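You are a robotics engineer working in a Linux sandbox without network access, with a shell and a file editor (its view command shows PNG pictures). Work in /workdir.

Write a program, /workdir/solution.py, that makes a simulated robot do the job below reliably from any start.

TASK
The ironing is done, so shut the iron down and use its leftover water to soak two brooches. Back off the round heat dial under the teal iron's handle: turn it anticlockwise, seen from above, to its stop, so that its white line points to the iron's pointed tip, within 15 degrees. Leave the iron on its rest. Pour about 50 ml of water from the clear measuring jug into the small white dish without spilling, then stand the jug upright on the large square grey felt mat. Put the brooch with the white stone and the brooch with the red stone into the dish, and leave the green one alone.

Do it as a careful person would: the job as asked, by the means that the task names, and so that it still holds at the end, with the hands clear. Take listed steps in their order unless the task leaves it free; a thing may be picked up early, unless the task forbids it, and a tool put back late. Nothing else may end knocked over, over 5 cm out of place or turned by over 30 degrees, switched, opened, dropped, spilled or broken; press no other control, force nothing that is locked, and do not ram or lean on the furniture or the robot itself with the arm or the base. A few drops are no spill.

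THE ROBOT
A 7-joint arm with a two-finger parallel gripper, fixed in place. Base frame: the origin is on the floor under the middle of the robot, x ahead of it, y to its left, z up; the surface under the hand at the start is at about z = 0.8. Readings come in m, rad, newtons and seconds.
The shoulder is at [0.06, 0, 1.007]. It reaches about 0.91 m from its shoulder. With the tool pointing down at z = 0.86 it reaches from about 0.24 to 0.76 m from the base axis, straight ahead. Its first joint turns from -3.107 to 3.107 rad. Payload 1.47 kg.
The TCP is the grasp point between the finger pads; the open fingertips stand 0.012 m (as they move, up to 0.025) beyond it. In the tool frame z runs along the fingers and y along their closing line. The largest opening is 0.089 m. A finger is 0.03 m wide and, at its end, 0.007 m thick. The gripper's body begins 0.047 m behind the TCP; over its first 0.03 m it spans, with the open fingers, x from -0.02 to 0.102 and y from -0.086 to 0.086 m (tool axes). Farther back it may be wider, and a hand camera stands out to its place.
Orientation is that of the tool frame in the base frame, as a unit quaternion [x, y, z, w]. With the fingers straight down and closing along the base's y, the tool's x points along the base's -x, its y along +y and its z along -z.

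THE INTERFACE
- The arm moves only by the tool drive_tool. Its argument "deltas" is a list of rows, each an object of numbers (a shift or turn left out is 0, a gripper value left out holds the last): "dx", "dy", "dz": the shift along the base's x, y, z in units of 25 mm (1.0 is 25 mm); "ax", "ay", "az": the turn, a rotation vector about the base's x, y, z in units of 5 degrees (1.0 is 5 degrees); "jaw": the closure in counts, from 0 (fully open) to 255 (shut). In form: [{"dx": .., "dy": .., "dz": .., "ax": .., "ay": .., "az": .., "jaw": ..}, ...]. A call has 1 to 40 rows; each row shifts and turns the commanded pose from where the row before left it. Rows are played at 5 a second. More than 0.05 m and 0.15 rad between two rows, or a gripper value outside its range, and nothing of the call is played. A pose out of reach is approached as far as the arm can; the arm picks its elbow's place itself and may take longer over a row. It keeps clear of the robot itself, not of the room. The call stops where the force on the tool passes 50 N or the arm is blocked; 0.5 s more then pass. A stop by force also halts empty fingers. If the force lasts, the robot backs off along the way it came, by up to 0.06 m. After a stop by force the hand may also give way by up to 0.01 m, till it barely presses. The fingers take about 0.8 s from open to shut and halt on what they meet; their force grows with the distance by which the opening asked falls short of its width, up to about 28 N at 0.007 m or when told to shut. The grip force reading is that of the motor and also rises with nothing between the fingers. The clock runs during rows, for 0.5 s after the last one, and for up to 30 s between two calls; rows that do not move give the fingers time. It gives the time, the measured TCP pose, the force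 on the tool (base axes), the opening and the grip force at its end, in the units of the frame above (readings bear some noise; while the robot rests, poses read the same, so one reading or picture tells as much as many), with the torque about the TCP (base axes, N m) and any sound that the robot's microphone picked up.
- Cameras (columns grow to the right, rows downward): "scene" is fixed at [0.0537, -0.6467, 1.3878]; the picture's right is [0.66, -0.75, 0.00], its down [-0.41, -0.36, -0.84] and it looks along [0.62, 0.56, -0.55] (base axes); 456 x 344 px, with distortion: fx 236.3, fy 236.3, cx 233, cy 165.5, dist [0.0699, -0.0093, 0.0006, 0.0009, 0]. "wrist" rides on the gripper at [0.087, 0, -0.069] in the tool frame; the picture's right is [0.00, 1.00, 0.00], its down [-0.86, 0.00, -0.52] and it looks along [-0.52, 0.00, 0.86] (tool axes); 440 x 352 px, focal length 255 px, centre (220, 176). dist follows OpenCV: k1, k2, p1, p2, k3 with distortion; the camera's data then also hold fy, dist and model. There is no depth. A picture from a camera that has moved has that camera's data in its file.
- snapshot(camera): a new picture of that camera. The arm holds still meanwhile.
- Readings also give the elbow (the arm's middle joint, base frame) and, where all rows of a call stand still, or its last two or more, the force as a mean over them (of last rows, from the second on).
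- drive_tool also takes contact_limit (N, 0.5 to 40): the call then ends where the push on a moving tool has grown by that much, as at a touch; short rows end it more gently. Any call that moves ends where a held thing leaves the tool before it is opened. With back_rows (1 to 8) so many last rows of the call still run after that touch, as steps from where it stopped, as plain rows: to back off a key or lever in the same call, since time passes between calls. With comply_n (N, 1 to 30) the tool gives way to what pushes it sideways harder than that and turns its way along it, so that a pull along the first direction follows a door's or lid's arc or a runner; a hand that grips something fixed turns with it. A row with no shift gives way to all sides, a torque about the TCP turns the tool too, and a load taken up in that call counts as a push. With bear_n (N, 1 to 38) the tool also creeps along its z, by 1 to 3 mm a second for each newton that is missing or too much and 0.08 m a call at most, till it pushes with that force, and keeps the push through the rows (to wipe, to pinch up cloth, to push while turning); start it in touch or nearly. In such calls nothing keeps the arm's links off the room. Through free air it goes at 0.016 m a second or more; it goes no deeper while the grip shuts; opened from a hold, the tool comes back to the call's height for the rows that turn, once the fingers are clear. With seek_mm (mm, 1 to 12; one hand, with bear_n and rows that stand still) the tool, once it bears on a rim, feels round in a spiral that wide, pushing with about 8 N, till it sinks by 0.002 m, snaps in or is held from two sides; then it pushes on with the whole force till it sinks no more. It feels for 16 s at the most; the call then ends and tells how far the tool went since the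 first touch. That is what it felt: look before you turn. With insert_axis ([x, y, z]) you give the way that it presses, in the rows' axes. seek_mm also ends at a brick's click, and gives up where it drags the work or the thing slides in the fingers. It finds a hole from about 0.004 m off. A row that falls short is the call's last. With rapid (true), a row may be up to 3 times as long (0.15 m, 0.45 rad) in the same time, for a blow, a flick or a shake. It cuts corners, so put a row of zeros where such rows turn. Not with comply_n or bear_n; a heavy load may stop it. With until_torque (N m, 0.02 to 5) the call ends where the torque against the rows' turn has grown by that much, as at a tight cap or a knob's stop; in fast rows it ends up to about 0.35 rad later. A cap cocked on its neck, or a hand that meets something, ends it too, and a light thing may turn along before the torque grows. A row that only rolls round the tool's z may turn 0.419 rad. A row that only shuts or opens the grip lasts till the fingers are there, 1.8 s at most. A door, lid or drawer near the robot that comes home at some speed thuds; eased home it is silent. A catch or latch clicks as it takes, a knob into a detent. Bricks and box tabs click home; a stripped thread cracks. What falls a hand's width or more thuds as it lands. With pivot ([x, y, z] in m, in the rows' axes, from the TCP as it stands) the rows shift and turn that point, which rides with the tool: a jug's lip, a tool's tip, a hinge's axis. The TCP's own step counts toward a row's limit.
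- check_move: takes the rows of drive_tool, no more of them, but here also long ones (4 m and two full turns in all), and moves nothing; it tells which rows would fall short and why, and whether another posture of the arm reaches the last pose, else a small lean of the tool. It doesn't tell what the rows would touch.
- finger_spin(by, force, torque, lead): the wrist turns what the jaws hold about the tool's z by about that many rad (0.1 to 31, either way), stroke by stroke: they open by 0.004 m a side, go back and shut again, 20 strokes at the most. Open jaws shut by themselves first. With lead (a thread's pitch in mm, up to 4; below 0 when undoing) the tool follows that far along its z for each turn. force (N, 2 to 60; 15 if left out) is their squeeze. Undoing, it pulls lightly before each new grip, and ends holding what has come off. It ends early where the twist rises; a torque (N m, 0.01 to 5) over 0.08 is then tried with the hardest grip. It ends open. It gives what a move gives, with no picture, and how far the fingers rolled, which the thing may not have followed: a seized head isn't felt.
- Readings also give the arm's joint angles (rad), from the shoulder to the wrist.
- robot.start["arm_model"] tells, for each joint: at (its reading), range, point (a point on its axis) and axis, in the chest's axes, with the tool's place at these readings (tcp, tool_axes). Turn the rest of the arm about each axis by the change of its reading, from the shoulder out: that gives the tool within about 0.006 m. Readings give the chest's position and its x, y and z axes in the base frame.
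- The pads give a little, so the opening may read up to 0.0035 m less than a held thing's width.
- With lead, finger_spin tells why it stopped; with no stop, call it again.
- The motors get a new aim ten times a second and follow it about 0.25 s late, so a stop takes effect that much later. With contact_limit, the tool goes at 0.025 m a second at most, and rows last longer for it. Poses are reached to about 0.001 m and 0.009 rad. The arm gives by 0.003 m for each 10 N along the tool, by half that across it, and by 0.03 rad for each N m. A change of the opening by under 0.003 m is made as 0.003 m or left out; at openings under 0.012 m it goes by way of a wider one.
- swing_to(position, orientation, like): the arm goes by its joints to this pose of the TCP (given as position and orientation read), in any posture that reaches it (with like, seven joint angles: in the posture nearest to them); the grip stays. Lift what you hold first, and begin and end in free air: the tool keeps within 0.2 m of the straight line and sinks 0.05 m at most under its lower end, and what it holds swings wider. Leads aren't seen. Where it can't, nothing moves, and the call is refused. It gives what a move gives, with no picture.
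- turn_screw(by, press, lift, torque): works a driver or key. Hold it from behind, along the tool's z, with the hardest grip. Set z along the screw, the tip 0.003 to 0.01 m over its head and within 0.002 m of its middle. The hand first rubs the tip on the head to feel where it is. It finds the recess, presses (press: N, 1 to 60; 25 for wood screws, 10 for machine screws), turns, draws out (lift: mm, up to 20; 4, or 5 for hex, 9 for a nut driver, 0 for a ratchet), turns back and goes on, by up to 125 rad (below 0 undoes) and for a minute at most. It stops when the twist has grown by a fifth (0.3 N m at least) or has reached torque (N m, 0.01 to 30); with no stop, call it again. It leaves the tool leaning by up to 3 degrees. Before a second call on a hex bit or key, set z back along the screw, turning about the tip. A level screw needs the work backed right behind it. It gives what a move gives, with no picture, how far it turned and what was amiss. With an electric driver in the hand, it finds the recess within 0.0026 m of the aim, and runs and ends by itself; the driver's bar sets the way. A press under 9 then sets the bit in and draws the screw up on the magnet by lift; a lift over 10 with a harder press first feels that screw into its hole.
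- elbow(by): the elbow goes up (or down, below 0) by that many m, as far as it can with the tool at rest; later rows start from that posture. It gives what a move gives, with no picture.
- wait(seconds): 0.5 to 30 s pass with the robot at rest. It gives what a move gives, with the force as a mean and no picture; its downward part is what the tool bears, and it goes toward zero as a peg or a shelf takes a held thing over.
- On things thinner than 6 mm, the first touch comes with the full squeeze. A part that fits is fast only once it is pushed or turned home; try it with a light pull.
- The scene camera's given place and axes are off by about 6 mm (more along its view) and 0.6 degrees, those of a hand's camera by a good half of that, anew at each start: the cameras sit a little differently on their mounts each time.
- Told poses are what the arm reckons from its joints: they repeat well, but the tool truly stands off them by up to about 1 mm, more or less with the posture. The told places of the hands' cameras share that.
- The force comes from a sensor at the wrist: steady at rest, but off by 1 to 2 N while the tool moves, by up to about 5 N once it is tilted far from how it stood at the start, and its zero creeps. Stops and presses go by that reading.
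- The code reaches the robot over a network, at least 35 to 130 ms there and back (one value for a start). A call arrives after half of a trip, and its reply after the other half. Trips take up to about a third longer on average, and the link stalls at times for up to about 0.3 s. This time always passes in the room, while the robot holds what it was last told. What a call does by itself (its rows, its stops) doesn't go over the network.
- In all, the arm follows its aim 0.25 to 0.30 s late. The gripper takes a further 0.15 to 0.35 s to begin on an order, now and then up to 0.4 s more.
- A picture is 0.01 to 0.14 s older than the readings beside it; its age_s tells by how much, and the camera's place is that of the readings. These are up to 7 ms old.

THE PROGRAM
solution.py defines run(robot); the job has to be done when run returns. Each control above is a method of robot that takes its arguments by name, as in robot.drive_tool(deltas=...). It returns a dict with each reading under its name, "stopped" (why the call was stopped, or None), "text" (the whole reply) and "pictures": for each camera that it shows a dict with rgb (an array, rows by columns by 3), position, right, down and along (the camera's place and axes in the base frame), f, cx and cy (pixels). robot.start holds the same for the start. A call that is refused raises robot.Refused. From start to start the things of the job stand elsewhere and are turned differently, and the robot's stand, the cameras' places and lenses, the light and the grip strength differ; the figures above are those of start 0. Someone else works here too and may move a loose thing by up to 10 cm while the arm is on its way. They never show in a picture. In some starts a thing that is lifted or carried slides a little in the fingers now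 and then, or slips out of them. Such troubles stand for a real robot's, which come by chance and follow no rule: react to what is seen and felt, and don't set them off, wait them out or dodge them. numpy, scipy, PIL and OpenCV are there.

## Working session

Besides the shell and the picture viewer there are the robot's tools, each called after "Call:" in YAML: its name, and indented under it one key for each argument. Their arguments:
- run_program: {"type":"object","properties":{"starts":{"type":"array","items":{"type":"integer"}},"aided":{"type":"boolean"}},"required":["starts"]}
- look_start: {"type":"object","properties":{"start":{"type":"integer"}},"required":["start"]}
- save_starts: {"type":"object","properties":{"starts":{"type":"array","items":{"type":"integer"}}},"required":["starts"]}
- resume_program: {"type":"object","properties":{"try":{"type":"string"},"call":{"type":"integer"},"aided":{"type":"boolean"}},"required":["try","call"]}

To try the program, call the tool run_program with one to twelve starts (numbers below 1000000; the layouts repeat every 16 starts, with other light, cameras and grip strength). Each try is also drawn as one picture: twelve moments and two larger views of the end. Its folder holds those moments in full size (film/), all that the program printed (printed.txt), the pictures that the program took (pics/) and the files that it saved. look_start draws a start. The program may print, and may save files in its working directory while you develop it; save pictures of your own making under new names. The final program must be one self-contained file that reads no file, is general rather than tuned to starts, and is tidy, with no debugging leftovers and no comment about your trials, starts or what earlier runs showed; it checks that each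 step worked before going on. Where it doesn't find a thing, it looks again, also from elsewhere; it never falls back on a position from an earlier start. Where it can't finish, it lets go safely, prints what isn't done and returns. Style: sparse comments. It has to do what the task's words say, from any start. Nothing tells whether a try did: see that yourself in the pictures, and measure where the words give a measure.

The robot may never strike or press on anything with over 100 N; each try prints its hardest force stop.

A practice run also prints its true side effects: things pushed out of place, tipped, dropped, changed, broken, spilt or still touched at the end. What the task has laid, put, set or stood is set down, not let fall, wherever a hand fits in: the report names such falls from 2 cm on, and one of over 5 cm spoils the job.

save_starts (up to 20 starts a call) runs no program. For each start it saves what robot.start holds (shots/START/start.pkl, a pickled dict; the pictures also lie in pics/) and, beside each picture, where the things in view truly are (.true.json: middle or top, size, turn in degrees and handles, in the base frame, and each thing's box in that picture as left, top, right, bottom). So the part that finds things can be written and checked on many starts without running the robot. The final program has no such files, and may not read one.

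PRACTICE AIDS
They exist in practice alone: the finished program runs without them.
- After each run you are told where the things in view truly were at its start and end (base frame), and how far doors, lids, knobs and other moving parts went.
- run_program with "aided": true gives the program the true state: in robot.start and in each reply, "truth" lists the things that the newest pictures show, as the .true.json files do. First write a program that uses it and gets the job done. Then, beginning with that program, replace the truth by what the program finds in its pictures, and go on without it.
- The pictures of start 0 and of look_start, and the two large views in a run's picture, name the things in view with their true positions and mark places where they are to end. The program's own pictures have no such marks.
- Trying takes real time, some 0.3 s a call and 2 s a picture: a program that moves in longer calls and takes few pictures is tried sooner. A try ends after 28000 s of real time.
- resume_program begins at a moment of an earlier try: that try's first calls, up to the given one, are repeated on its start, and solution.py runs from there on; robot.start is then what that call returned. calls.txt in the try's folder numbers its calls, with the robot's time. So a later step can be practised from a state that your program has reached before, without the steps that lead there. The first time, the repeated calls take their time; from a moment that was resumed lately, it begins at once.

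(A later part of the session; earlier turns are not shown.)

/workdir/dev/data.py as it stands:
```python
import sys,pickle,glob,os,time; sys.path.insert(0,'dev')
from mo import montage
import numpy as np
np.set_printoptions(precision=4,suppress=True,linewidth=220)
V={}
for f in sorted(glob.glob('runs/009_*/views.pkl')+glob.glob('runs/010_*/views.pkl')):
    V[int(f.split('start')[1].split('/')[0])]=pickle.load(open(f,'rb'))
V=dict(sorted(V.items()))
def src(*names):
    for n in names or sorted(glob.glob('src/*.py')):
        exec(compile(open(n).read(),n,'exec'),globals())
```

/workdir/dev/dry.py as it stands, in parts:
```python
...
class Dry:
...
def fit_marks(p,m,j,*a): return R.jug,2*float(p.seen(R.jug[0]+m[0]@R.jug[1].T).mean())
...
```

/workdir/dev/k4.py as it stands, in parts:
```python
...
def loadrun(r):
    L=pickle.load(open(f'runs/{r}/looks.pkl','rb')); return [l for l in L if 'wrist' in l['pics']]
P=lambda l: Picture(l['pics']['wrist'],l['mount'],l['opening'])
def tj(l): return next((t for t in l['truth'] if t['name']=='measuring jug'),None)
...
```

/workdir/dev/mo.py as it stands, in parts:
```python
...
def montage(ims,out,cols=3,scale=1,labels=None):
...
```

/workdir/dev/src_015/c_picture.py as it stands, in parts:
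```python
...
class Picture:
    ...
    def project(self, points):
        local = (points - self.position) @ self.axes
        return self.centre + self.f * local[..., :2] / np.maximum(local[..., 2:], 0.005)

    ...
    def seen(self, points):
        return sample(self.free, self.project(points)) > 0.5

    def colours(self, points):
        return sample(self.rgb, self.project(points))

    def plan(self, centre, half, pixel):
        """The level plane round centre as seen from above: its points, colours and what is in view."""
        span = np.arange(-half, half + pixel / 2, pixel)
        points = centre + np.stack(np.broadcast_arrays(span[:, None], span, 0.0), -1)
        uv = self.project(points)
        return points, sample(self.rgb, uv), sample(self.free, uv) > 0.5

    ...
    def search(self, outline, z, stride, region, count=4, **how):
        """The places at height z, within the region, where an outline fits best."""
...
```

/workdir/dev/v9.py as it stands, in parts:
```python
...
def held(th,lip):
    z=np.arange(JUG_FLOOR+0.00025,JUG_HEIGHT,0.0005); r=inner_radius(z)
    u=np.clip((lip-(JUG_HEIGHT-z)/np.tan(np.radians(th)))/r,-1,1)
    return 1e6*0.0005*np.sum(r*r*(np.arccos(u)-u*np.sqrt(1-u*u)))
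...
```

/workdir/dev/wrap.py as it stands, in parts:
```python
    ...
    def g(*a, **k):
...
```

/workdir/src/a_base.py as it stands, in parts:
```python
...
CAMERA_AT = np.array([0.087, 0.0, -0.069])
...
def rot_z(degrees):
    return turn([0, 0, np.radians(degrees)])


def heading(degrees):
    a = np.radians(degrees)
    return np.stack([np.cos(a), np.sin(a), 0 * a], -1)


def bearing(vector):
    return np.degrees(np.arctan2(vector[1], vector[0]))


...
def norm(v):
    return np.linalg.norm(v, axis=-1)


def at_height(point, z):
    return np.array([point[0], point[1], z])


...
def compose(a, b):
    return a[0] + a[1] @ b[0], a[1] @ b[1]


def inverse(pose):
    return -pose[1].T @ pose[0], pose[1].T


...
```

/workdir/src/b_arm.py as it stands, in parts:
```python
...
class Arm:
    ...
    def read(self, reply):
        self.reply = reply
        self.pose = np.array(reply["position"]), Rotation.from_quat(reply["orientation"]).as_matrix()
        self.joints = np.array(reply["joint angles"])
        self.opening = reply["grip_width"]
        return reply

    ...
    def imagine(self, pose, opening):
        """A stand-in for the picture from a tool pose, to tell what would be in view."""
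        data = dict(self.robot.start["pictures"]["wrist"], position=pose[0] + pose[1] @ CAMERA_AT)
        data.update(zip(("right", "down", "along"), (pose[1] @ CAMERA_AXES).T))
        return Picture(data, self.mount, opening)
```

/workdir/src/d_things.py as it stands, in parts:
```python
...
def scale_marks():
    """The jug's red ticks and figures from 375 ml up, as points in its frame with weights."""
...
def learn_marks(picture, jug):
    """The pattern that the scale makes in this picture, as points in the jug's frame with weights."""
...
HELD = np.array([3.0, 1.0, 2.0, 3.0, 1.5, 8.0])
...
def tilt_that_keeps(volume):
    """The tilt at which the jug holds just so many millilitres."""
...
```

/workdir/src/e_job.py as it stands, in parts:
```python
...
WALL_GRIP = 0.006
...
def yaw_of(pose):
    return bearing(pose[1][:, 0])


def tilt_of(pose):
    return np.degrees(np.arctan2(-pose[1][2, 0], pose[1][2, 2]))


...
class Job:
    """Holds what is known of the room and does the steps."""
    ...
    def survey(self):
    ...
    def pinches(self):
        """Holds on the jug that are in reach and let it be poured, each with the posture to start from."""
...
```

View /workdir/out/a.png

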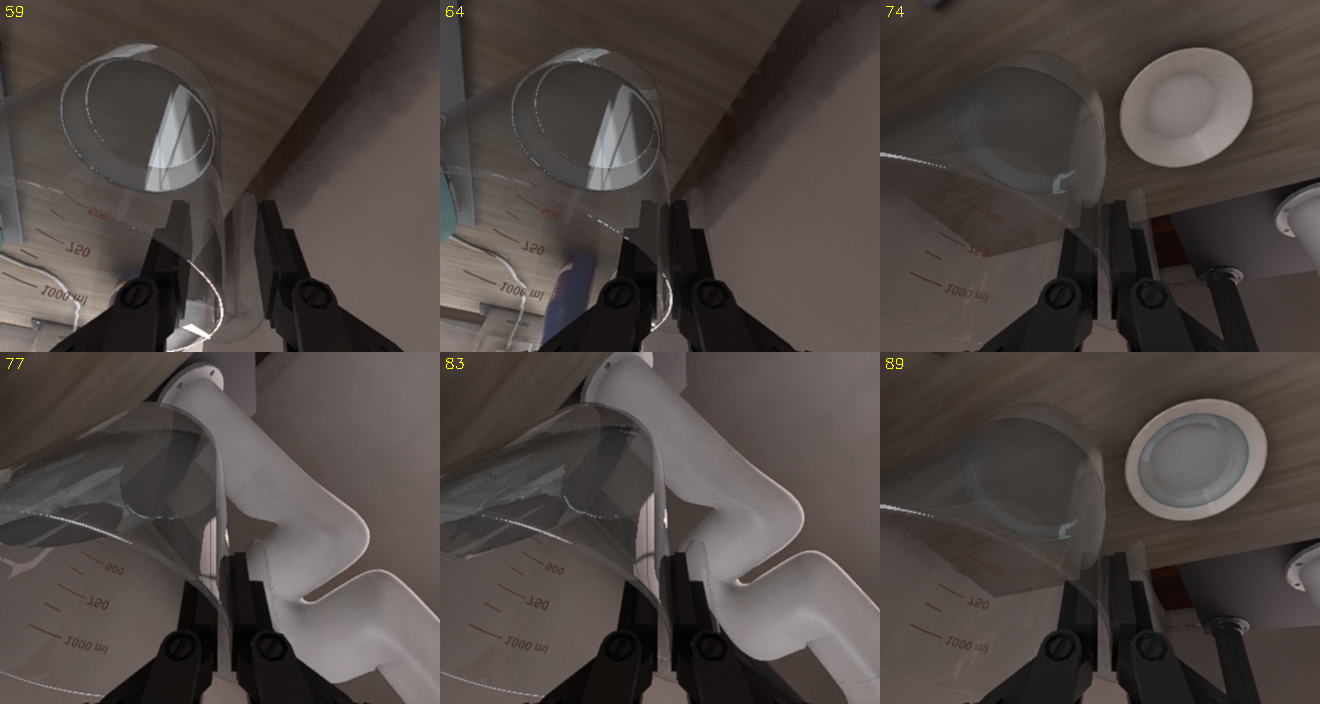

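```bash
cd /workdir && cat > dev/rp.py <<'E'
# replay the in-hand tracker on logged runs
exec(open('dev/k4.py').read().split("if __name__")[0])
import multiprocessing as mp
def episodes(r):
    L=loadrun(r); held=[l['hold'] is not None and l['opening']<0.012 for l in L]; eps=[]
    for k in range(1,len(L)):
        if held[k] and not held[k-1]:
            e=k
            while e<len(L) and held[e]: e+=1
            eps.append((L[k-1],L[k:e]))
    return eps
def errs(pose,l,last):
    T=tj(l) or last; a=pose[1]
    tilt=np.degrees(np.arccos(a[2,2])); c=pose[0]+a@[-0.0148,0,0.072]
    return tilt-T.get('tilt',0), (c-T['centre'])*1e3, T
RUNS=[d[5:] for d in sorted(glob.glob('runs/01[5-9]_*')+glob.glob('runs/02*_*')) if os.path.exists(d+'/looks.pkl')]
def evaluate(track,runs=RUNS,verbose=True):
    global one
    def one(r):
        out=[]
        for pre,looks in episodes(r):
            if len(looks)<3 or not looks[0]['truth']: continue
            hold0=looks[0]['hold']; jug=compose(pre['pose'],inverse(hold0)); jug=(at_height(jug[0],.8),rot_z(bearing(jug[1][:,0])))
            hold0=compose(inverse(jug),pre['pose'])
            poses=track(pre,jug,hold0,looks); last=None; E=[]; s=''
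            for l,(p,f) in zip(looks,poses):
                dt,dc,last=errs(p,l,last); E.append((dt,norm(dc),last.get('tilt',0)>20))
                h=compose(inverse(p),l['pose']); n=compose(l['pose'],inverse(hold0))
                s+=f" {tilt_of(p)-tilt_of(n):.1f}"+('*' if last.get('tilt',0)>20 else '')+f"[{dt:.0f},{norm(dc):.0f}]"
            E=np.array(E,float); hi=E[:,2]>0
            out.append((f"{r} az{bearing(hold0[0]):.0f} f{np.mean([f for _,f in poses]):.1f}",s,E))
        return out
    with mp.Pool(2) as pool: res=[o for x in pool.map(_one,runs) for o in x]
    for name,s,E in res:
        hi=E[:,2]>0
        print(name,f"tiltbias {E[hi,0].mean() if hi.any() else 0:.2f} up {np.abs(E[~hi,0]).max():.1f} pos {E[:,1].max():.0f}",s if verbose else '')
def _one(r): return one(r)
E
cat > dev/rp1.py <<'E'
exec(open('dev/rp.py').read())
def track(pre,jug,hold,looks):
    marks=learn_marks(P(pre),jug); out=[]
    for k,l in enumerate(looks):
        pose,f=fit_marks(P(l),marks,compose(l['pose'],inverse(hold)),hold[0],HELD if k==0 else PLAY,0.9)
        if f>.35: hold=compose(inverse(pose),l['pose'])
        out.append((compose(l['pose'],inverse(hold)),f))
    return out
for PLAY in (HELD,np.array([3,.1,.1,3,.1,8])):
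    print(PLAY); evaluate(track,verbose=False)
E
time python3 dev/rp1.py
```

```text
[3.  1.  2.  3.  1.5 8. ]
015_start1 az140 f2.0 tiltbias -0.15 up 0.5 pos 4 
015_start3 az-140 f2.2 tiltbias -0.69 up 1.1 pos 4 
015_start4 az140 f2.1 tiltbias 0.27 up 0.6 pos 4 
015_start8 az150 f2.8 tiltbias 0.14 up 0.3 pos 4 
015_start9 az-139 f0.8 tiltbias 0.01 up 1.1 pos 6 
016_start11 az-140 f1.1 tiltbias -0.04 up 5.7 pos 6 
016_start16 az140 f2.6 tiltbias 0.23 up 0.6 pos 3 
016_start18 az141 f1.7 tiltbias 0.12 up 0.2 pos 3 
016_start21 az140 f2.5 tiltbias -0.00 up 0.6 pos 2 
016_start22 az105 f1.4 tiltbias -2.12 up 1.9 pos 30 
016_start23 az-139 f1.5 tiltbias -0.05 up 0.9 pos 3 
016_start26 az-140 f1.2 tiltbias 0.46 up 1.3 pos 4 
016_start28 az-140 f1.2 tiltbias 0.33 up 1.8 pos 3 
016_start29 az-141 f1.3 tiltbias -0.05 up 0.9 pos 3 
016_start30 az140 f1.6 tiltbias -0.06 up 0.7 pos 3 
016_start31 az-141 f1.5 tiltbias 0.02 up 1.0 pos 2 
016_start9 az-150 f1.2 tiltbias -0.14 up 0.9 pos 3 
[3.  0.1 0.1 3.  0.1 8. ]
015_start1 az140 f2.0 tiltbias -0.11 up 0.8 pos 4 
015_start3 az-140 f2.2 tiltbias -0.89 up 0.9 pos 4 
015_start4 az140 f2.1 tiltbias 0.31 up 0.5 pos 3 
015_start8 az150 f2.7 tiltbias 0.04 up 0.5 pos 4 
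015_start9 az-139 f0.8 tiltbias 0.41 up 0.9 pos 5 
016_start11 az-140 f1.1 tiltbias -0.57 up 1.7 pos 2 
016_start16 az140 f2.6 tiltbias 0.56 up 0.6 pos 3 
016_start18 az141 f1.7 tiltbias 0.16 up 0.2 pos 3 
016_start21 az140 f2.5 tiltbias 0.25 up 0.5 pos 2 
016_start22 az105 f1.5 tiltbias 0.53 up 0.9 pos 3 
016_start23 az-139 f1.5 tiltbias -0.09 up 0.6 pos 3 
016_start26 az-140 f1.2 tiltbias -0.03 up 0.9 pos 3 
016_start28 az-140 f1.2 tiltbias 0.32 up 0.8 pos 3 
016_start29 az-141 f1.3 tiltbias -0.44 up 0.9 pos 3 
016_start30 az140 f1.6 tiltbias -0.06 up 0.7 pos 4 
016_start31 az-141 f1.5 tiltbias -0.01 up 1.0 pos 2 
016_start9 az-150 f1.2 tiltbias 0.49 up 1.0 pos 2 
real	1m44.477s
user	3m12.742s
sys	0m5.600s
```

```bash
cd /workdir && cat > dev/rp2.py <<'E'
exec(open('dev/rp.py').read())
import re
def pours(r):
    t=open(f'runs/{r}/log.txt').read()
    return [(int(m[0]),float(m[1]),float(m[2])) for m in re.findall(r'read_poured <pic (\d+)> (\S+) = (\S+)',t)]
def one(r):
    out=[]
    for pre,looks in episodes(r):
        if len(looks)<3: continue
        hold0=looks[0]['hold']; jug=compose(pre['pose'],inverse(hold0)); jug=(at_height(jug[0],.8),rot_z(bearing(jug[1][:,0])))
        hold0=compose(inverse(jug),pre['pose']); poses=track(pre,jug,hold0,looks); prev=0; offs=[]
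        for n,total,ml in pours(r):
            t=[tilt_of(p) for l,(p,f) in zip(looks,poses) if prev<l['n']<n and tilt_of(p)>20]; prev=n
            if t: offs.append(t[-1]-tilt_that_keeps(total-ml))
        last=None; E=[]
        for l,(p,f) in zip(looks,poses):
            if l['truth']:
                dt,dc,last=errs(p,l,last); E.append((abs(dt),norm(dc)))
        out.append((r,bearing(hold0[0]),offs,np.max(E,0) if E else [0,0]))
    return out
def _one(r): return one(r)
def ev(runs=[r for r in RUNS if r>'016']):
    with mp.Pool(2) as pool: res=[o for x in pool.map(_one,runs) for o in x]
    print(' '.join(f"{r[9:]}({az:.0f}):"+','.join(f'{o:.2f}' for o in offs)+f"[{E[0]:.1f},{E[1]:.0f}]" for r,az,offs,E in res))
    f=[o[0] for _,_,o,_ in res if o]; d=[o[1]-o[0] for _,_,o,_ in res if len(o)>1]
    print(f'   first: mean {np.mean(f):.2f} sd {np.std(f):.2f}   second-first: mean {np.mean(d):.2f} sd {np.std(d):.2f}',flush=True)
def track(pre,jug,hold,looks):
    marks=learn_marks(P(pre),jug); out=[]
    for k,l in enumerate(looks):
        pose,f=fit_marks(P(l),marks,compose(l['pose'],inverse(hold)),hold[0],FIRST if k==0 else PLAY,0.9)
        if f>.35: hold=compose(inverse(pose),l['pose'])
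        out.append((compose(l['pose'],inverse(hold)),f))
    return out
if __name__=='__main__':
  for FIRST,PLAY in ((HELD,HELD),(HELD,np.array([3,.1,.1,3,.1,8])),(HELD,np.array([1.5,.25,.25,1.5,.25,4])),(np.array([3,.5,2,3,1,8]),np.array([1,.15,.15,1,.15,4]))):
    print(FIRST,PLAY); ev()
E
time python3 dev/rp2.py
```

```text
[3.  1.  2.  3.  1.5 8. ] [3.  1.  2.  3.  1.5 8. ]
11(-140):-0.60[5.7,6] 16(140):-0.25,-0.38[0.6,3] 18(141):-0.36,-0.75[0.5,3] 21(140):-0.37,-0.65[0.6,2] 22(105):-2.81[2.7,30] 23(-139):-0.19,-0.66[0.9,3] 26(-140):0.04,-0.07[1.3,4] 28(-140):0.29,0.01[1.8,3] 29(-141):-0.38,-0.50[0.9,3] 30(140):-0.37,-0.80[0.7,3] 31(-141):0.14,0.05[1.0,2] 9(-150):-0.33,-0.41[0.9,3]
   first: mean -0.43 sd 0.76   second-first: mean -0.24 sd 0.15
[3.  1.  2.  3.  1.5 8. ] [3.  0.1 0.1 3.  0.1 8. ]
11(-140):-1.05[1.7,2] 16(140):-0.18,0.18[1.4,3] 18(141):-0.38,-0.75[0.5,3] 21(140):0.07,-0.55[0.6,2] 22(105):0.49[0.9,3] 23(-139):-0.27,-0.60[0.6,3] 26(-140):-0.44,-0.71[0.9,3] 28(-140):0.35,0.09[0.8,3] 29(-141):-0.79,-0.88[0.9,3] 30(140):-0.25,-0.82[0.8,4] 31(-141):-0.01,0.17[1.0,2] 9(-150):0.43,0.18[1.0,2]
   first: mean -0.17 sd 0.45   second-first: mean -0.22 sd 0.29
[3.  1.  2.  3.  1.5 8. ] [1.5  0.25 0.25 1.5  0.25 4.  ]
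11(-140):-0.82[2.1,3] 16(140):-0.22,-0.36[0.7,2] 18(141):-0.37,-0.76[0.5,3] 21(140):-0.32,-0.66[0.5,2] 22(105):0.46[0.9,3] 23(-139):-0.29,-0.62[0.7,3] 26(-140):-0.37,-0.53[0.9,3] 28(-140):0.37,0.07[0.8,3] 29(-141):-0.61,-0.71[0.9,3] 30(140):-0.36,-0.83[0.7,4] 31(-141):0.11,0.22[1.0,2] 9(-150):0.08,-0.13[0.9,3]
   first: mean -0.19 sd 0.36   second-first: mean -0.23 sd 0.16
[3.  0.5 2.  3.  1.  8. ] [1.   0.15 0.15 1.   0.15 4.  ]
11(-140):-0.87[2.0,3] 16(140):-0.19,-0.21[1.1,3] 18(141):-0.36,-0.77[0.5,2] 21(140):-0.29,-0.66[0.6,3] 22(105):0.22[0.4,3] 23(-139):-0.38,-0.66[0.5,2] 26(-140):-0.54,-0.73[1.1,2] 28(-140):0.40,0.12[1.0,3] 29(-141):-0.81,-0.86[1.0,3] 30(140):-0.32,-0.82[0.8,4] 31(-141):0.04,0.23[1.1,2] 9(-150):0.28,0.05[1.0,3]
   first: mean -0.24 sd 0.39   second-first: mean -0.21 sd 0.20
real	2m26.153s
user	4m28.489s
sys	0m7.439s
```

```bash
cd /workdir && cat > dev/holds.py <<'E'
import sys; sys.argv=sys.argv[:1]
exec(open('dev/dry.py').read().split("if __name__")[0])
def area(job,hold):
    v=job.arm.imagine(hold,WALL_GRIP); pts=scale_marks()[0]; s=v.seen(pts)
    return s.mean(), (cv2.contourArea(cv2.convexHull(v.project(pts[s]).astype(np.float32))) if s.sum()>3 else 0)
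for n in range(1,16):
    R=Dry(n); job=Job(R); job.survey(); job.water=300
    hs=list(itertools.islice(job.pinches(),9))
    print(n,' '.join(f"{bearing(h[0]):.0f}/{np.degrees(np.arcsin(-h[1][:,2]@heading(bearing(h[0])+90))):.0f}/c{bearing(h[0]+h[1]@CAMERA_AT):.0f}:{area(job,h)[0]:.1f},{area(job,h)[1]/1e3:.0f}k" for h,q in hs),flush=True)
E
python3 dev/holds.py
```

```text
1 140/-10/c82:0.9,8k 120/-0/c65:0.8,4k 130/-10/c72:0.8,6k 140/-20/c80:0.9,11k 120/-10/c62:0.8,5k 105/-0/c50:0.6,2k 130/-20/c70:0.8,8k 140/-10/c-170:0.0,0k 140/-30/c78:0.9,15k
2 140/0/c85:0.9,6k 150/0/c95:1.0,7k 130/-0/c75:0.8,4k 140/-10/c82:0.9,8k 120/-0/c65:0.8,4k 150/-10/c92:1.0,10k 130/-10/c72:0.8,6k 140/0/c-165:0.0,0k 140/-20/c80:0.9,11k
3 -140/0/c-85:0.9,7k -150/-0/c-95:0.9,6k -130/0/c-75:0.9,7k -140/-10/c-90:0.9,7k -140/10/c-82:1.0,7k -120/-0/c-65:0.8,6k -150/-10/c-100:0.9,6k -150/10/c-92:0.9,6k -130/-10/c-80:0.9,7k
4 140/0/c85:0.9,6k 150/0/c95:1.0,7k 130/-0/c75:0.8,4k 140/-10/c82:0.9,8k 140/10/c90:1.0,3k 120/-0/c65:0.8,4k -140/-10/c-90:0.9,7k 150/-10/c92:1.0,10k 130/-10/c72:0.8,6k
5 140/0/c85:0.9,6k 150/0/c95:1.0,7k 130/-0/c75:0.8,4k 140/-10/c82:0.9,8k 140/10/c90:1.0,3k 120/-0/c65:0.8,4k -140/-10/c-90:0.9,7k 150/-10/c92:1.0,10k 130/-10/c72:0.8,6k
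6 105/-10/c47:0.7,2k 90/-0/c35:0.5,1k 120/-10/c170:0.0,0k 75/0/c20:0.2,0k 105/-20/c45:0.7,2k 90/-10/c32:0.6,1k 120/-20/c163:0.0,0k 105/-10/c155:0.1,0k 90/-0/c145:0.3,0k
7 -140/0/c-85:0.9,7k -150/-0/c-95:0.9,6k -130/0/c-75:0.9,7k -140/-10/c-90:0.9,7k -140/10/c-82:1.0,7k -120/-0/c-65:0.8,6k 140/0/c-165:0.0,0k -150/-10/c-100:0.9,6k -150/10/c-92:0.9,6k
8 150/0/c95:1.0,7k 150/-10/c92:1.0,10k 140/0/c-165:0.0,0k 140/-20/c80:0.9,11k 105/-0/c50:0.6,2k 150/0/c-155:0.0,0k 130/-0/c-175:0.0,0k 150/-20/c90:1.0,14k 140/-10/c-170:0.0,0k
9 -150/20/c-90:1.0,6k -140/30/c-78:1.0,6k -150/30/c-88:1.0,6k -105/-20/c-62:0.6,4k -150/20/c167:0.9,3k -140/30/c-173:0.9,4k -105/-30/c-72:0.7,5k -90/-20/c-47:0.6,2k -150/30/c177:1.0,3k
10 -140/0/c-85:0.9,7k -150/-0/c-95:0.9,6k -130/0/c-75:0.9,7k -140/-10/c-90:0.9,7k -120/-0/c-65:0.8,6k 140/0/c-165:0.0,0k 140/20/c97:1.0,2k -150/-10/c-100:0.9,6k -150/10/c-92:0.9,6k
11 -140/10/c-82:1.0,7k -150/10/c-92:0.9,6k -130/10/c-72:0.9,7k -140/20/c-80:1.0,6k -150/20/c-90:1.0,6k -130/20/c-70:1.0,7k -140/10/c170:0.6,2k 120/-20/c60:0.8,7k 105/-10/c47:0.7,2k
12 -140/0/c-85:0.9,7k -150/-0/c-95:0.9,6k -130/0/c-75:0.9,7k -140/-10/c-90:0.9,7k -140/10/c-82:1.0,7k -120/-0/c-65:0.8,6k -150/-10/c-100:0.9,6k -150/10/c-92:0.9,6k -130/-10/c-80:0.9,7k
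13 -140/0/c-85:0.9,7k -150/-0/c-95:0.9,6k -130/0/c-75:0.9,7k -140/10/c-82:1.0,7k -120/-0/c-65:0.8,6k -150/10/c-92:0.9,6k -130/10/c-72:0.9,7k -140/20/c-80:1.0,6k -120/-10/c-70:0.8,6k
14 140/0/c85:0.9,6k 150/0/c95:1.0,7k 130/-0/c75:0.8,4k 140/-10/c82:0.9,8k 140/10/c90:1.0,3k 120/-0/c65:0.8,4k -140/-10/c-90:0.9,7k 150/-10/c92:1.0,10k 150/10/c100:1.0,4k
15 -140/0/c-85:0.9,7k -150/-0/c-95:0.9,6k -130/0/c-75:0.9,7k -140/-10/c-90:0.9,7k -140/10/c-82:1.0,7k -120/-0/c-65:0.8,6k -150/-10/c-100:0.9,6k -150/10/c-92:0.9,6k -130/-10/c-80:0.9,7k
```

```bash
cd /workdir && cat > dev/sm.py <<'E'
import re,sys,glob
for r in sys.argv[1:]:
  for d in sorted(glob.glob('runs/'+r+'*')):
    out=[]; maxF=0
    for l in open(d+'/log.txt'):
        m=re.match(r'\s*(\d+)\s+(\d+)\s+([<>-]) (\w+)(.*)',l)
        f=re.search(r' F \[(.*?)\]',l)
        if f: maxF=max(maxF,sum(float(x)**2 for x in f.group(1).split())**.5)
        if 'REFUSED' in l: out.append('REF')
        if 'check:' in l: out.append('chk')
        if not m: continue
        n,t,k,name,rest=m.groups(); res=rest.split('= ')[-1].split(' [')[0] if '= ' in rest else ''
        if k=='<' and name in('wind_dial','lift_jug','take_brooch','dish_shows','seek_brooch','stand_jug','fill_dish'): out.append(f"{name.split('_')[0]}{'+' if res=='True' else '-'}")
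        if k=='-' and name=='jug_stands': out.append('js'+'+-'[res!='True'])
        if k=='-' and name=='way_to' and res=='None': out.append('noway')
        if k=='-' and name=='travel' and res=='False': out.append('notrav')
        if k=='>' and name in('see_jug','see_dial','tip','face_dish','let_go'): out.append(name)
        if k=='>' and name in('turn_dial','pour','park_jug','soak','retire'): out.append(f'|{n}')
    print(d[5:],f'F{maxF:.0f}',' '.join(out))
E
python3 dev/sm.py 016
```

```text
016_start11 F7 |6 see_dial wind+ |48 see_jug js+ js+ lift+ face_dish tip fill+ |89 js- see_jug stand+ |105 take+ face_dish dish+ |122 take+ face_dish dish+ |139
016_start16 F5 |6 see_dial wind+ |46 see_jug js+ js+ lift+ face_dish tip tip fill+ |99 js+ stand+ |110 take+ face_dish dish+ |128 take+ face_dish dish+ |145
016_start18 F8 |6 see_dial wind+ |48 see_jug js+ js+ lift+ face_dish tip tip fill+ |98 js+ stand+ |109 take+ face_dish dish+ |127 take+ face_dish dish+ |144
016_start21 F6 |6 see_dial wind+ |46 see_jug js+ js+ lift+ face_dish tip tip fill+ |91 noway js+ stand+ |103 take+ face_dish dish+ |122 take+ face_dish take- seek+ take- seek+ take+ face_dish dish+ |164
016_start22 F5 |6 see_dial wind+ |46 see_jug js- see_jug js+ js+ lift+ face_dish tip fill+ |91 noway let_go
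016_start23 F5 |6 see_dial wind+ |46 see_jug js+ js+ lift+ face_dish tip tip fill+ |93 js+ stand+ |105 take+ face_dish dish+ |123 take+ face_dish dish+ |141
016_start26 F5 |6 see_dial wind+ |46 see_jug js+ js+ lift+ face_dish tip tip fill+ |95 js+ stand+ |107 take+ face_dish dish+ |125 take+ face_dish dish+ |144
016_start28 F5 |6 see_dial wind+ |46 see_jug js+ js+ lift+ face_dish tip tip fill+ |101 js+ stand+ |113 take- seek+ take- take+ face_dish dish+ |146 take+ face_dish notrav notrav notrav dish- notrav seek- |183
016_start29 F5 |6 see_dial wind+ |46 see_jug js+ js+ lift+ face_dish tip tip fill+ |92 js+ stand+ |103 take+ face_dish dish+ |120 take+ face_dish notrav notrav notrav dish- REF REF REF REF REF REF notrav notrav seek- |164
016_start30 F6 |6 see_dial wind+ |46 see_jug js+ js+ lift+ face_dish tip tip fill+ |93 js+ stand+ |104 take+ face_dish dish+ |123 take+ face_dish dish- seek- |169
016_start31 F6 |6 see_dial wind+ |46 see_jug js+ js+ lift+ face_dish tip tip fill+ |91 js+ stand+ |103 take+ face_dish dish+ |121 take+ face_dish dish+ |138
016_start9 F6 |6 see_dial wind+ |46 see_jug notrav js+ js+ lift+ face_dish tip tip fill+ |96 js+ stand+ |108 take+ face_dish dish+ |126 take- take- take+ face_dish dish+ |156
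```

```bash
cd /workdir && awk '$1>=136 && $1<=160' runs/016_start21/log.txt | grep -v drive_tool | cut -c1-220 | sed -n 1,50p; for s in 28 29 30; do awk '/> soak red/{f=1} f' runs/016_start$s/log.txt | awk '/> dish_shows/{f=1} f' | grep -e find_ -e TRUTH | head -7| cut -c1-250; echo; done
```

```text
136   268  > take_brooch red
137   270   > reach_over red
138   271    - travel ([0.4461 0.1257 0.8932], R(x>18,z[ 0.  0. -1.])) [ 0.3148 -0.1121  0.      2.3914  0.0001  0.8622  0.0004] = True [0.0s]
138   271   < reach_over = (18.03, 0) [0.1s]
139   271     TRUTH: brooch [0.478 0.104 0.817] yaw=-108.0 tilt=0
139   271   - find_brooches <pic 139> fn 0.8 1.15 = ((red, [0.4696 0.0988 0.8   ], 1.534)) [0.2s]
139   271  < take_brooch = False [0.2s]
139   271  > take_brooch red
140   272   > reach_over red
141   273    - travel ([0.4696 0.0988 0.8932], R(x>14,z[ 0.  0. -1.])) [ 0.2368 -0.0628  0.      2.3379  0.0001  0.8664  0.0003] = True [0.0s]
141   273   < reach_over = (13.56, 0) [0.1s]
142   273   - find_brooches <pic 142> fn 0.8 1.15 = () [0.2s]
142   273   > seek_brooch red
143   274    - travel ([0.4826 0.1019 0.9993], R(x>14,z[ 0.27  0.07 -0.96])) = True [0.0s]
144   274    - find_brooches <pic 144> fn 0.8 1.15 = ((red, [0.4801 0.1033 0.8   ], 1.738)) [0.2s]
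144   274   < seek_brooch = True [0.2s]
144   274  < take_brooch = False [0.5s]
144   274  > take_brooch red
145   276   > reach_over red
146   277    - travel ([0.4801 0.1033 0.9052], R(x>14,z[ 0.  0. -1.])) [ 0.2412 -0.0459  0.      2.2808  0.0001  0.9066  0.0003] = True [0.0s]
146   277   < reach_over = (13.81, 0) [0.1s]
147   277   - find_brooches <pic 147> fn 0.812 1.15 = () [0.2s]
147   277   > seek_brooch red
148   278    - travel ([0.4931 0.1065 1.0113], R(x>14,z[ 0.27  0.07 -0.96])) = True [0.0s]
149   278    - find_brooches <pic 149> fn 0.812 1.15 = ((red, [0.4751 0.1006 0.812 ], 1.421)) [0.2s]
149   278   < seek_brooch = True [0.2s]
149   278   > reach_over red
150   280    - travel ([0.4751 0.1006 0.9052], R(x>14,z[ 0.  0. -1.])) [ 0.2379 -0.0636  0.      2.3005  0.0001  0.9046  0.0003] = True [0.0s]
150   280   < reach_over = (13.62, 0) [0.1s]
156   290  < take_brooch = True [0.5s]
156   290  > lay_in_dish
156   290   > face_dish fn fn
157   290    - way_to ([0.2662 0.2583 0.844 ], R(x>51,z[0. 0. 1.])) = [24: ..([0.2662 0.2583 0.844 ], R(x>51,z[0. 0. 1.]))] [0.0s]
159   295      TRUTH: brooch [0.269 0.261 0.849] yaw=-71.0 tilt=2
159   295    - find_dish <pic 159> fn = ([0.266  0.2581 0.824 ], 1.749) [0.1s]
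159   295   < face_dish = <pic 159> [0.2s]
163   293     TRUTH: brooch [0.274 0.153 0.813] yaw=-72.0 tilt=0; brooch [0.3   0.173 0.813] yaw=-61.0 tilt=0
163   293   - find_dish <pic 163> fn = ([0.2889 0.1639 0.824 ], 1.835) [0.1s]
163   293   - find_brooches <pic 163> fn 0.8084 0.8 = ((None, [0.2756 0.1526 0.8084], 1.375)) [0.1s]
165   294   - find_brooches <pic 165> fn 0.8 1.15 = ((None, [0.2749 0.152  0.8   ], 1.153)) [0.1s]
167   297   - find_brooches <pic 167> fn 0.8 1.15 = () [0.1s]
169   300   - find_brooches <pic 169> fn 0.8 1.15 = ((None, [0.3    0.1705 0.8   ], 1.375), (None, [0.275  0.1521 0.8   ], 1.203)) [0.1s]
171   302   - find_brooches <pic 171> fn 0.8 1.15 = () [0.1s]

137   277     TRUTH: dish [ 0.327 -0.054  0.812] yaw=-170.0 tilt=0; brooch [ 0.31  -0.05   0.813] yaw=-104.0 tilt=0; brooch [ 0.341 -0.056  0.813] yaw=-109.0 tilt=0
137   277   - find_dish <pic 137> fn = ([ 0.3298 -0.0531  0.824 ], 1.897) [0.1s]
137   277   - find_brooches <pic 137> fn 0.8084 0.8 = ((white, [ 0.3111 -0.0494  0.8084], 1.417)) [0.1s]
139   278   - find_brooches <pic 139> fn 0.8 1.15 = ((None, [ 0.3095 -0.0491  0.8   ], 1.209)) [0.1s]
150   287   - find_brooches <pic 150> fn 0.8 1.15 = ((None, [ 0.3396 -0.0564  0.8   ], 1.356), (None, [ 0.3095 -0.0516  0.8   ], 1.212)) [0.1s]
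152   289   - find_brooches <pic 152> fn 0.8 1.15 = ((None, [ 0.3417 -0.0575  0.8   ], 1.417)) [0.1s]
154   292   - find_brooches <pic 154> fn 0.8 1.15 = ((None, [ 0.3394 -0.0606  0.8   ], 1.438), (None, [ 0.3081 -0.055   0.8   ], 1.255)) [0.1s]

141   285     TRUTH: brooch [0.369 0.298 0.813] yaw=-52.0 tilt=0
141   285   - find_dish <pic 141> fn = ([0.3562 0.2871 0.824 ], 1.791) [0.1s]
141   285   - find_brooches <pic 141> fn 0.8084 0.8 = ((white, [0.3451 0.2761 0.8084], 1.391)) [0.1s]
143   286   - find_dish <pic 143> fn = ([0.3562 0.2872 0.824 ], 1.896) [0.1s]
143   286   - find_brooches <pic 143> fn 0.8084 0.8 = () [0.0s]
145   289   - find_dish <pic 145> fn = ([0.3555 0.2873 0.824 ], 1.962) [0.1s]
145   289   - find_brooches <pic 145> fn 0.8084 0.8 = ((white, [0.3449 0.2768 0.8084], 1.316)) [0.0s]
```

```bash
cd /workdir && python3 - <<'E'
exec(open('dev/k4.py').read().split("if __name__")[0])
ims=[];lab=[]
for r,ns in (('016_start21',(139,142,144,147)),('016_start28',(163,)),('016_start29',(137,)),('016_start30',(141,143))):
    for l in loadrun(r):
        if l['n'] in ns: ims.append(l['pics']['wrist']['rgb']); lab.append(f"{r[9:]}:{l['n']}")
montage(ims,'out/a.png',4,0.85,lab)
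E
awk '$1>=122 && $1<=136' runs/016_start21/log.txt | cut -c1-200
```

```text
122   246     TRUTH: brooch [0.259 0.245 0.813] yaw=-43.0 tilt=0
122   246   - find_dish <pic 122> fn = ([0.2662 0.2583 0.824 ], 2.392) [0.1s]
122   246   - find_brooches <pic 122> fn 0.8084 0.8 = ((white, [0.2578 0.2449 0.8084], 1.831)) [0.1s]
122   246  < dish_shows = True [0.2s]
122   246 < soak = None [0.7s]
122   246 > soak red
122   246  > take_brooch red
123   248     drive_tool 2 [0.2567 0.2461 0.9146] F [-0.24  0.15 -0.51] T [-0.02 -0.05  0.  ] w=0.0461 0.0  
123   248   > reach_over red
124   249    - travel ([0.5368 0.0579 0.9052], R(x>7,z[ 0.  0. -1.])) [0.121  0.1036 0.     2.1028 0.0001 0.9351 0.0003] = True [0.0s]
124   249   < reach_over = (6.927, 0) [0.1s]
125   249   - find_brooches <pic 125> fn 0.812 1.15 = ((red, [0.535  0.0604 0.812 ], 2.623)) [0.2s]
126   251     drive_tool 4 [0.5352 0.0606 0.8593] F [-0.4  0.1 -0.3] T [-0.01 -0.06  0.  ] w=0.0461 0.1  
127   253     drive_tool 6 [0.5349 0.0607 0.8386] F [-0.8  0.  -0.5] T [ 0.   -0.11  0.01] w=0.0461 0.1  
128   255     drive_tool 13 [0.5352 0.0604 0.8356] F [-0.4  0.3  0.6] T [-0.02 -0.08  0.  ] w=0.0461 0.8 stopped in row 8: the force on the tool changed by as much as was aske 
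129   256     drive_tool 2 [0.5349 0.0602 0.838 ] F [-0.4  0.4 -0.3] T [-0.05 -0.07  0.  ] w=0.0461 0.1  
130   258     drive_tool 2 [0.5349 0.0602 0.8378] F [-0.4   0.32 -0.37] T [-0.03 -0.08  0.  ] w=0.0316 28.0  
131   260     drive_tool 7 [0.5347 0.0604 0.866 ] F [-0.3  0.2 -0.5] T [-0.04 -0.04 -0.01] w=0.0316 28.1  
131   260  < take_brooch = True [0.3s]
131   260  > lay_in_dish
131   260   > face_dish fn fn
132   260    - way_to ([0.2662 0.2583 0.844 ], R(x>51,z[0. 0. 1.])) = [30: ..([0.2662 0.2583 0.844 ], R(x>51,z[0. 0. 1.]))] [0.0s]
133   263      drive_tool 30 [0.4464 0.1259 0.8668] F [-0.2  0.2 -0.5] T [-0.02 -0.04  0.  ] w=0.0 22.5 stopped in row 13: the held thing left the tool; the commanded pose is 
134   264      wait 0 [0.4464 0.1256 0.8668] F [-0.44  0.19 -0.25] T [-0.03 -0.07  0.  ] w=0.0 22.4  
135   265    drive_tool 2 [0.4464 0.1256 0.8668] F [-0.45  0.22 -0.26] T [-0.02 -0.07  0.  ] w=0.0 22.7  
136   268    drive_tool 10 [0.4465 0.1262 0.9424] F [-0.3  0.2 -0.4] T [-0.02 -0.05  0.  ] w=0.0 22.9  
136   268  > take_brooch red
```

View /workdir/out/a.png

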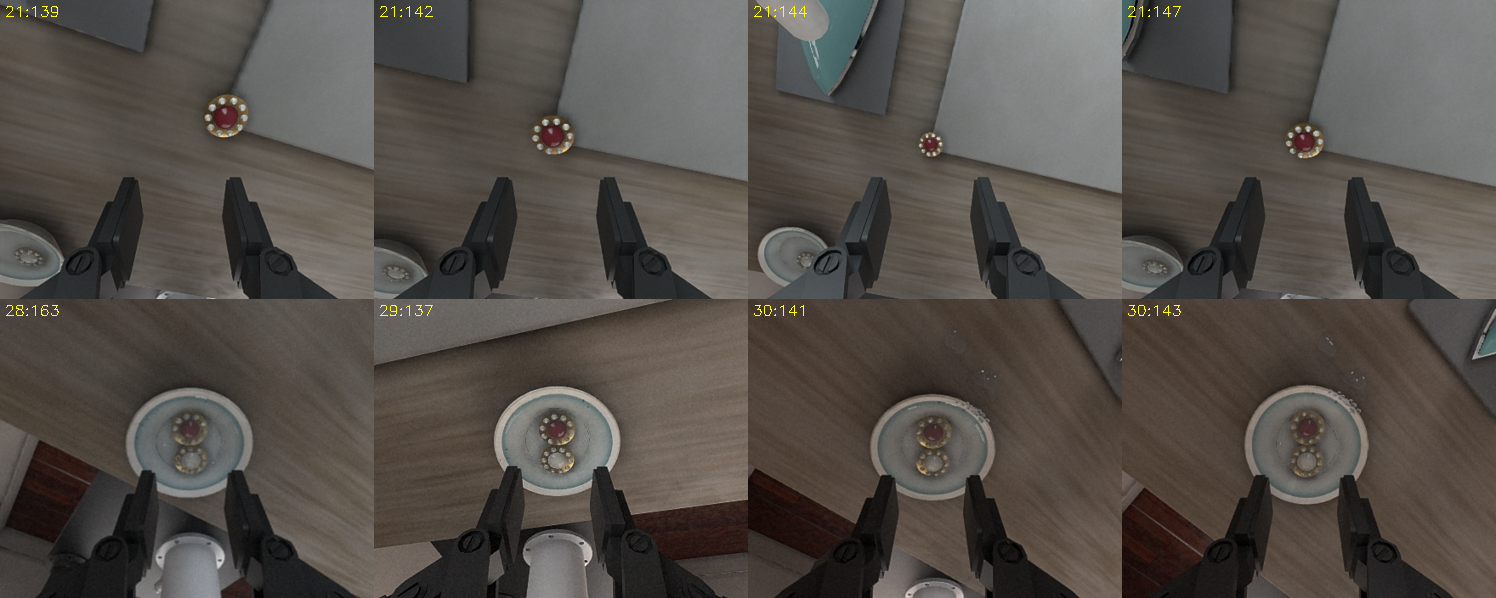

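```bash
cd /workdir && cat > dev/dishes.py <<'E'
# plan views round the dish after each pour and at the end
exec(open('dev/k4.py').read().split("if __name__")[0])
import re
ims=[];lab=[]
for a in sys.argv[1:]:
  for d in sorted(glob.glob('runs/'+a+'*')):
    r=d[5:]; t=open(d+'/log.txt').read(); L={l['n']:l for l in loadrun(r)}
    ns=[int(x) for x in re.findall(r'read_poured <pic (\d+)>',t)]
    end=[n for n,l in L.items() if ns and n>ns[-1] and l['hold'] is None and norm((l['pose'][0]-l['dish'])[:2])<0.04][:1]
    for n in (end or ns[-1:]):
        l=L[n]; sp=yaw_of(compose(L[ns[-1]]['pose'],inverse(L[ns[-1]]['hold'])))
        span=np.arange(-.11,.11,.0009); pts=np.stack(np.broadcast_arrays(span[None,:],-span[:,None],0.),-1)@rot_z(sp).T+at_height(l['dish'],.815)
        im=P(l).colours(pts); im=np.clip(im*min(2,150/np.percentile(im,90)),0,255)
        ims.append(im.astype(np.uint8)); lab.append(f"{r[9:]}:{n}")
montage(ims,'out/a.png',6,1,lab)
E
python3 dev/dishes.py 016
```

```text
(no output)
```

View /workdir/out/a.png

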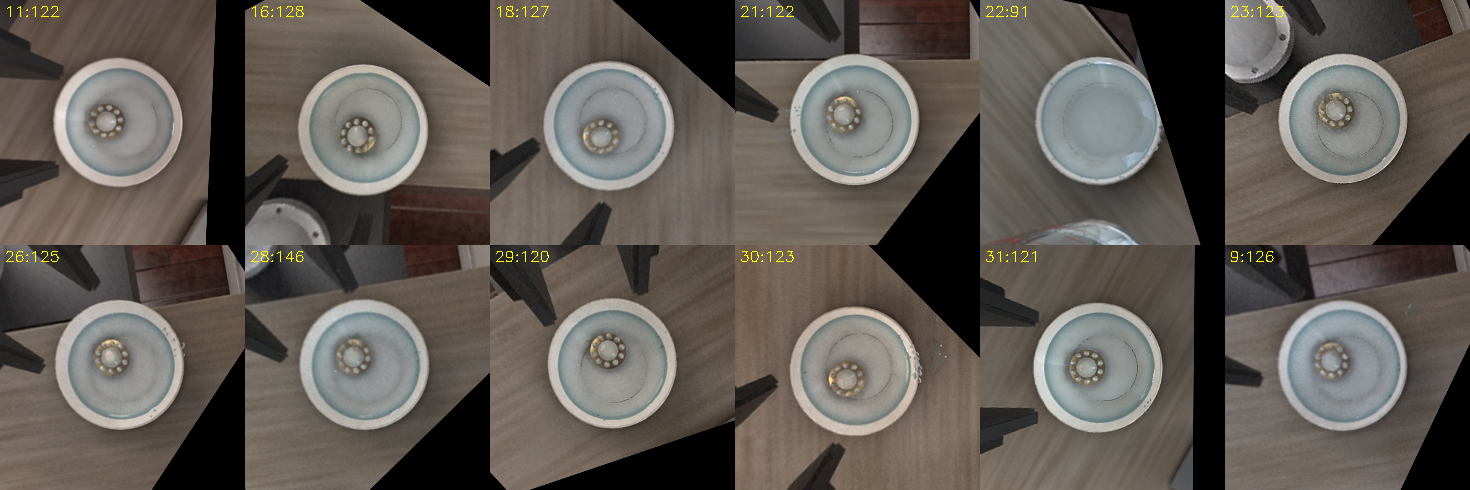

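```bash
cd /workdir && cat > dev/pearl.py <<'E'
exec(open('dev/k4.py').read().split("if __name__")[0])
S=[]
for d in sorted(glob.glob('runs/01[56]_*')):
    for l in loadrun(d[5:]):
        T=[t for t in (l['truth'] or []) if t['name']=='hijab brooch']
        p=P(l); T=[np.array(t['centre']) for t in T if p.seen(np.array([t['centre']]))[0] and norm(np.array(t['centre'])-p.position)<0.36 and t['centre'][2]<.82]
        if T: S.append((d[5:],l,T))
if __name__=='__main__':
  print(len(S))
  rows=[]
  for r,l,T in S[::6]:
    p=P(l); c=T[0]; best={}
    for k in (8,9,10,11,12):
        b=0
        for R in (.011,.012,.013):
            a=np.arange(0,360,3.); g=np.arange(-.005,.0051,.0005); C=c+np.stack(np.broadcast_arrays(g[:,None],g,0.),-1)
            v=p.colours(C[:,:,None]+R*heading(a))[...,2]; m=np.abs((v*np.exp(1j*k*np.radians(a))).mean(-1))/v.mean(-1)
            if m.max()>b: b=m.max(); best[k]=(round(b,2),R)
    print(r,l['n'],round(norm(c-p.position),2),c[2],best)
E
python3 dev/pearl.py | head -30
```

```text
109
015_start1 102 0.18 0.817 {8: (np.float64(0.23), 0.011), 9: (np.float64(0.29), 0.012), 10: (np.float64(0.32), 0.011), 11: (np.float64(0.23), 0.013), 12: (np.float64(0.15), 0.013)}
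015_start3 149 0.19 0.813 {8: (np.float64(0.16), 0.011), 9: (np.float64(0.18), 0.012), 10: (np.float64(0.21), 0.013), 11: (np.float64(0.14), 0.013), 12: (np.float64(0.09), 0.013)}
015_start4 84 0.26 0.817 {8: (np.float64(0.04), 0.012), 9: (np.float64(0.03), 0.013), 10: (np.float64(0.03), 0.013), 11: (np.float64(0.02), 0.013), 12: (np.float64(0.02), 0.013)}
015_start4 118 0.18 0.817 {8: (np.float64(0.19), 0.011), 9: (np.float64(0.22), 0.012), 10: (np.float64(0.24), 0.013), 11: (np.float64(0.17), 0.013), 12: (np.float64(0.11), 0.013)}
015_start8 118 0.18 0.817 {8: (np.float64(0.31), 0.011), 9: (np.float64(0.28), 0.012), 10: (np.float64(0.27), 0.013), 11: (np.float64(0.19), 0.013), 12: (np.float64(0.15), 0.013)}
015_start9 168 0.21 0.813 {8: (np.float64(0.09), 0.011), 9: (np.float64(0.1), 0.012), 10: (np.float64(0.13), 0.013), 11: (np.float64(0.08), 0.013), 12: (np.float64(0.04), 0.013)}
016_start16 113 0.18 0.817 {8: (np.float64(0.22), 0.011), 9: (np.float64(0.25), 0.012), 10: (np.float64(0.29), 0.011), 11: (np.float64(0.2), 0.013), 12: (np.float64(0.14), 0.013)}
016_start18 85 0.32 0.817 {8: (np.float64(0.08), 0.011), 9: (np.float64(0.08), 0.012), 10: (np.float64(0.09), 0.013), 11: (np.float64(0.07), 0.013), 12: (np.float64(0.04), 0.013)}
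016_start18 144 0.21 0.813 {8: (np.float64(0.09), 0.011), 9: (np.float64(0.11), 0.012), 10: (np.float64(0.14), 0.013), 11: (np.float64(0.09), 0.013), 12: (np.float64(0.05), 0.013)}
016_start21 144 0.28 0.817 {8: (np.float64(0.23), 0.011), 9: (np.float64(0.24), 0.011), 10: (np.float64(0.27), 0.012), 11: (np.float64(0.18), 0.013), 12: (np.float64(0.13), 0.013)}
016_start23 123 0.19 0.813 {8: (np.float64(0.16), 0.011), 9: (np.float64(0.19), 0.012), 10: (np.float64(0.19), 0.013), 11: (np.float64(0.13), 0.013), 12: (np.float64(0.1), 0.013)}
016_start26 128 0.18 0.817 {8: (np.float64(0.26), 0.011), 9: (np.float64(0.24), 0.012), 10: (np.float64(0.24), 0.013), 11: (np.float64(0.18), 0.013), 12: (np.float64(0.13), 0.013)}
016_start28 129 0.32 0.817 {8: (np.float64(0.11), 0.011), 9: (np.float64(0.13), 0.012), 10: (np.float64(0.16), 0.013), 11: (np.float64(0.1), 0.013), 12: (np.float64(0.06), 0.013)}
016_start28 165 0.3 0.813 {8: (np.float64(0.08), 0.011), 9: (np.float64(0.1), 0.012), 10: (np.float64(0.11), 0.013), 11: (np.float64(0.07), 0.013), 12: (np.float64(0.05), 0.013)}
016_start29 137 0.21 0.813 {8: (np.float64(0.15), 0.011), 9: (np.float64(0.15), 0.012), 10: (np.float64(0.18), 0.013), 11: (np.float64(0.15), 0.013), 12: (np.float64(0.09), 0.013)}
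016_start30 141 0.21 0.813 {8: (np.float64(0.11), 0.011), 9: (np.float64(0.13), 0.012), 10: (np.float64(0.14), 0.013), 11: (np.float64(0.11), 0.013), 12: (np.float64(0.07), 0.013)}
016_start30 153 0.29 0.813 {8: (np.float64(0.11), 0.011), 9: (np.float64(0.13), 0.012), 10: (np.float64(0.18), 0.013), 11: (np.float64(0.1), 0.013), 12: (np.float64(0.07), 0.013)}
016_start9 112 0.19 0.817 {8: (np.float64(0.16), 0.011), 9: (np.float64(0.18), 0.012), 10: (np.float64(0.22), 0.013), 11: (np.float64(0.15), 0.013), 12: (np.float64(0.09), 0.013)}
016_start9 156 0.22 0.813 {8: (np.float64(0.09), 0.011), 9: (np.float64(0.1), 0.012), 10: (np.float64(0.13), 0.013), 11: (np.float64(0.08), 0.013), 12: (np.float64(0.05), 0.013)}
```

```bash
cd /workdir && cat > dev/pearl2.py <<'E'
exec(open('dev/pearl.py').read().split("if __name__")[0])
def pearl_map(picture,centre,half,px=0.0008):
    points,rgb,seen=picture.plan(centre,half,px)
    span=np.arange(-20,21)*px; z=span[:,None]+1j*span
    ring=np.exp(-np.square((np.abs(z)-RAD)/SIG)); ring/=ring.sum()
    wave=ring*np.exp(10j*np.angle(z))
    blue=np.log(rgb[...,2]+15)
    f=lambda im,k: cv2.filter2D(im,-1,k.astype(np.float32))
    amp=np.hypot(f(blue,wave.real),f(blue,wave.imag))
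    var=np.maximum(f(blue*blue,ring)-f(blue,ring)**2,0)
    return points,amp/np.sqrt(var+FLOOR**2)*(f(seen.astype(np.float32),ring)>.9)
for RAD,SIG,FLOOR in ((.012,.0015,.05),(.0115,.0015,.05),(.012,.001,.05),(.012,.0015,.1),(.012,.0022,.05)):
    pos=[];neg=[];err=[]
    for r,l,T in S:
        p=P(l); c=T[0]; pts,m=pearl_map(p,c+[.003,.002,.001],0.13)
        allT=[np.array(t['centre']) for t in l['truth'] if t['name']=='hijab brooch']
        d=np.min([norm((pts-t)[...,:2]) for t in allT],0)
        neg.append(m[d>.02].max())
        for t in T:
            near=norm((pts-t)[...,:2])<.008
            if near.any() and abs(t[2]-c[2])<.001 and m[near].max()>0:
                k=m[near].argmax(); pos.append((m[near].max(),norm(t-p.position),t[2]<.815,norm((pts[near][k]-t)[:2])*1e3))
    pos=np.array(pos)
    print(RAD,SIG,FLOOR,'neg',np.percentile(neg,[50,90,100]).round(2))
    for name,sel in (('near dry',(pos[:,1]<.24)&(pos[:,2]==0)),('near wet',(pos[:,1]<.24)&(pos[:,2]==1)),('far',pos[:,1]>=.24)):
        print('   ',name,sel.sum(),np.percentile(pos[sel,0],[0,10,50]).round(2),'err',np.percentile(pos[sel,3],[50,90,100]).round(1))
E
python3 dev/pearl2.py
```

```text
Traceback (most recent call last):
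  File "/workdir/dev/pearl2.py", line 1, in <module>
    exec(open('dev/pearl.py').read().split("if __name__")[0])
    ~~~~^^^^^^^^^^^^^^^^^^^^^^^^^^^^^^^^^^^^^^^^^^^^^^^^^^^^^
  File "<string>", line 1
    exec(open('dev/k4.py').read().split("
                                        ^
SyntaxError: unterminated string literal (detected at line 1)
```

```bash
cd /workdir && python3 - <<'E'
s=open('dev/k4.py').read(); open('dev/base.py','w').write(s[:s.index("if __name__")])
s=open('dev/pearl.py').read().split('\n',1)[1]; open('dev/pearl0.py','w').write("exec(open('dev/base.py').read())\n"+s[:s.index("if __name__")])
s=open('dev/pearl2.py').read().split('\n',1)[1]; open('dev/pearl2.py','w').write("exec(open('dev/pearl0.py').read())\n"+s)
E
python3 dev/pearl2.py
```

```text
0.012 0.0015 0.05 neg [0.26 0.29 0.47]
    near dry 38 [0.36 0.54 0.58] err [1.3 2.7 3.5]
    near wet 69 [0.13 0.18 0.47] err [1.3 3.3 7.7]
    far 28 [0.17 0.19 0.49] err [1.9 4.7 6.9]
0.0115 0.0015 0.05 neg [0.26 0.29 0.44]
    near dry 38 [0.33 0.51 0.55] err [1.4 2.7 3.5]
    near wet 69 [0.12 0.17 0.43] err [1.3 2.9 6.2]
    far 28 [0.15 0.19 0.46] err [2.  4.6 7.2]
0.012 0.001 0.05 neg [0.28 0.32 0.5 ]
    near dry 38 [0.4  0.57 0.6 ] err [1.3 2.7 3.5]
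    near wet 69 [0.13 0.19 0.51] err [1.4 3.6 7.6]
    far 28 [0.18 0.21 0.52] err [2.  4.7 7.2]
0.012 0.0015 0.1 neg [0.23 0.27 0.46]
    near dry 38 [0.34 0.53 0.57] err [1.3 2.7 3.5]
    near wet 69 [0.12 0.18 0.44] err [1.3 2.9 7.7]
    far 28 [0.14 0.16 0.45] err [1.9 4.7 6.9]
0.012 0.0022 0.05 neg [0.24 0.26 0.43]
    near dry 38 [0.31 0.49 0.52] err [1.3 2.7 3.5]
    near wet 69 [0.12 0.17 0.43] err [1.3 2.9 7.8]
    far 28 [0.16 0.18 0.45] err [1.9 5.3 7.8]
```

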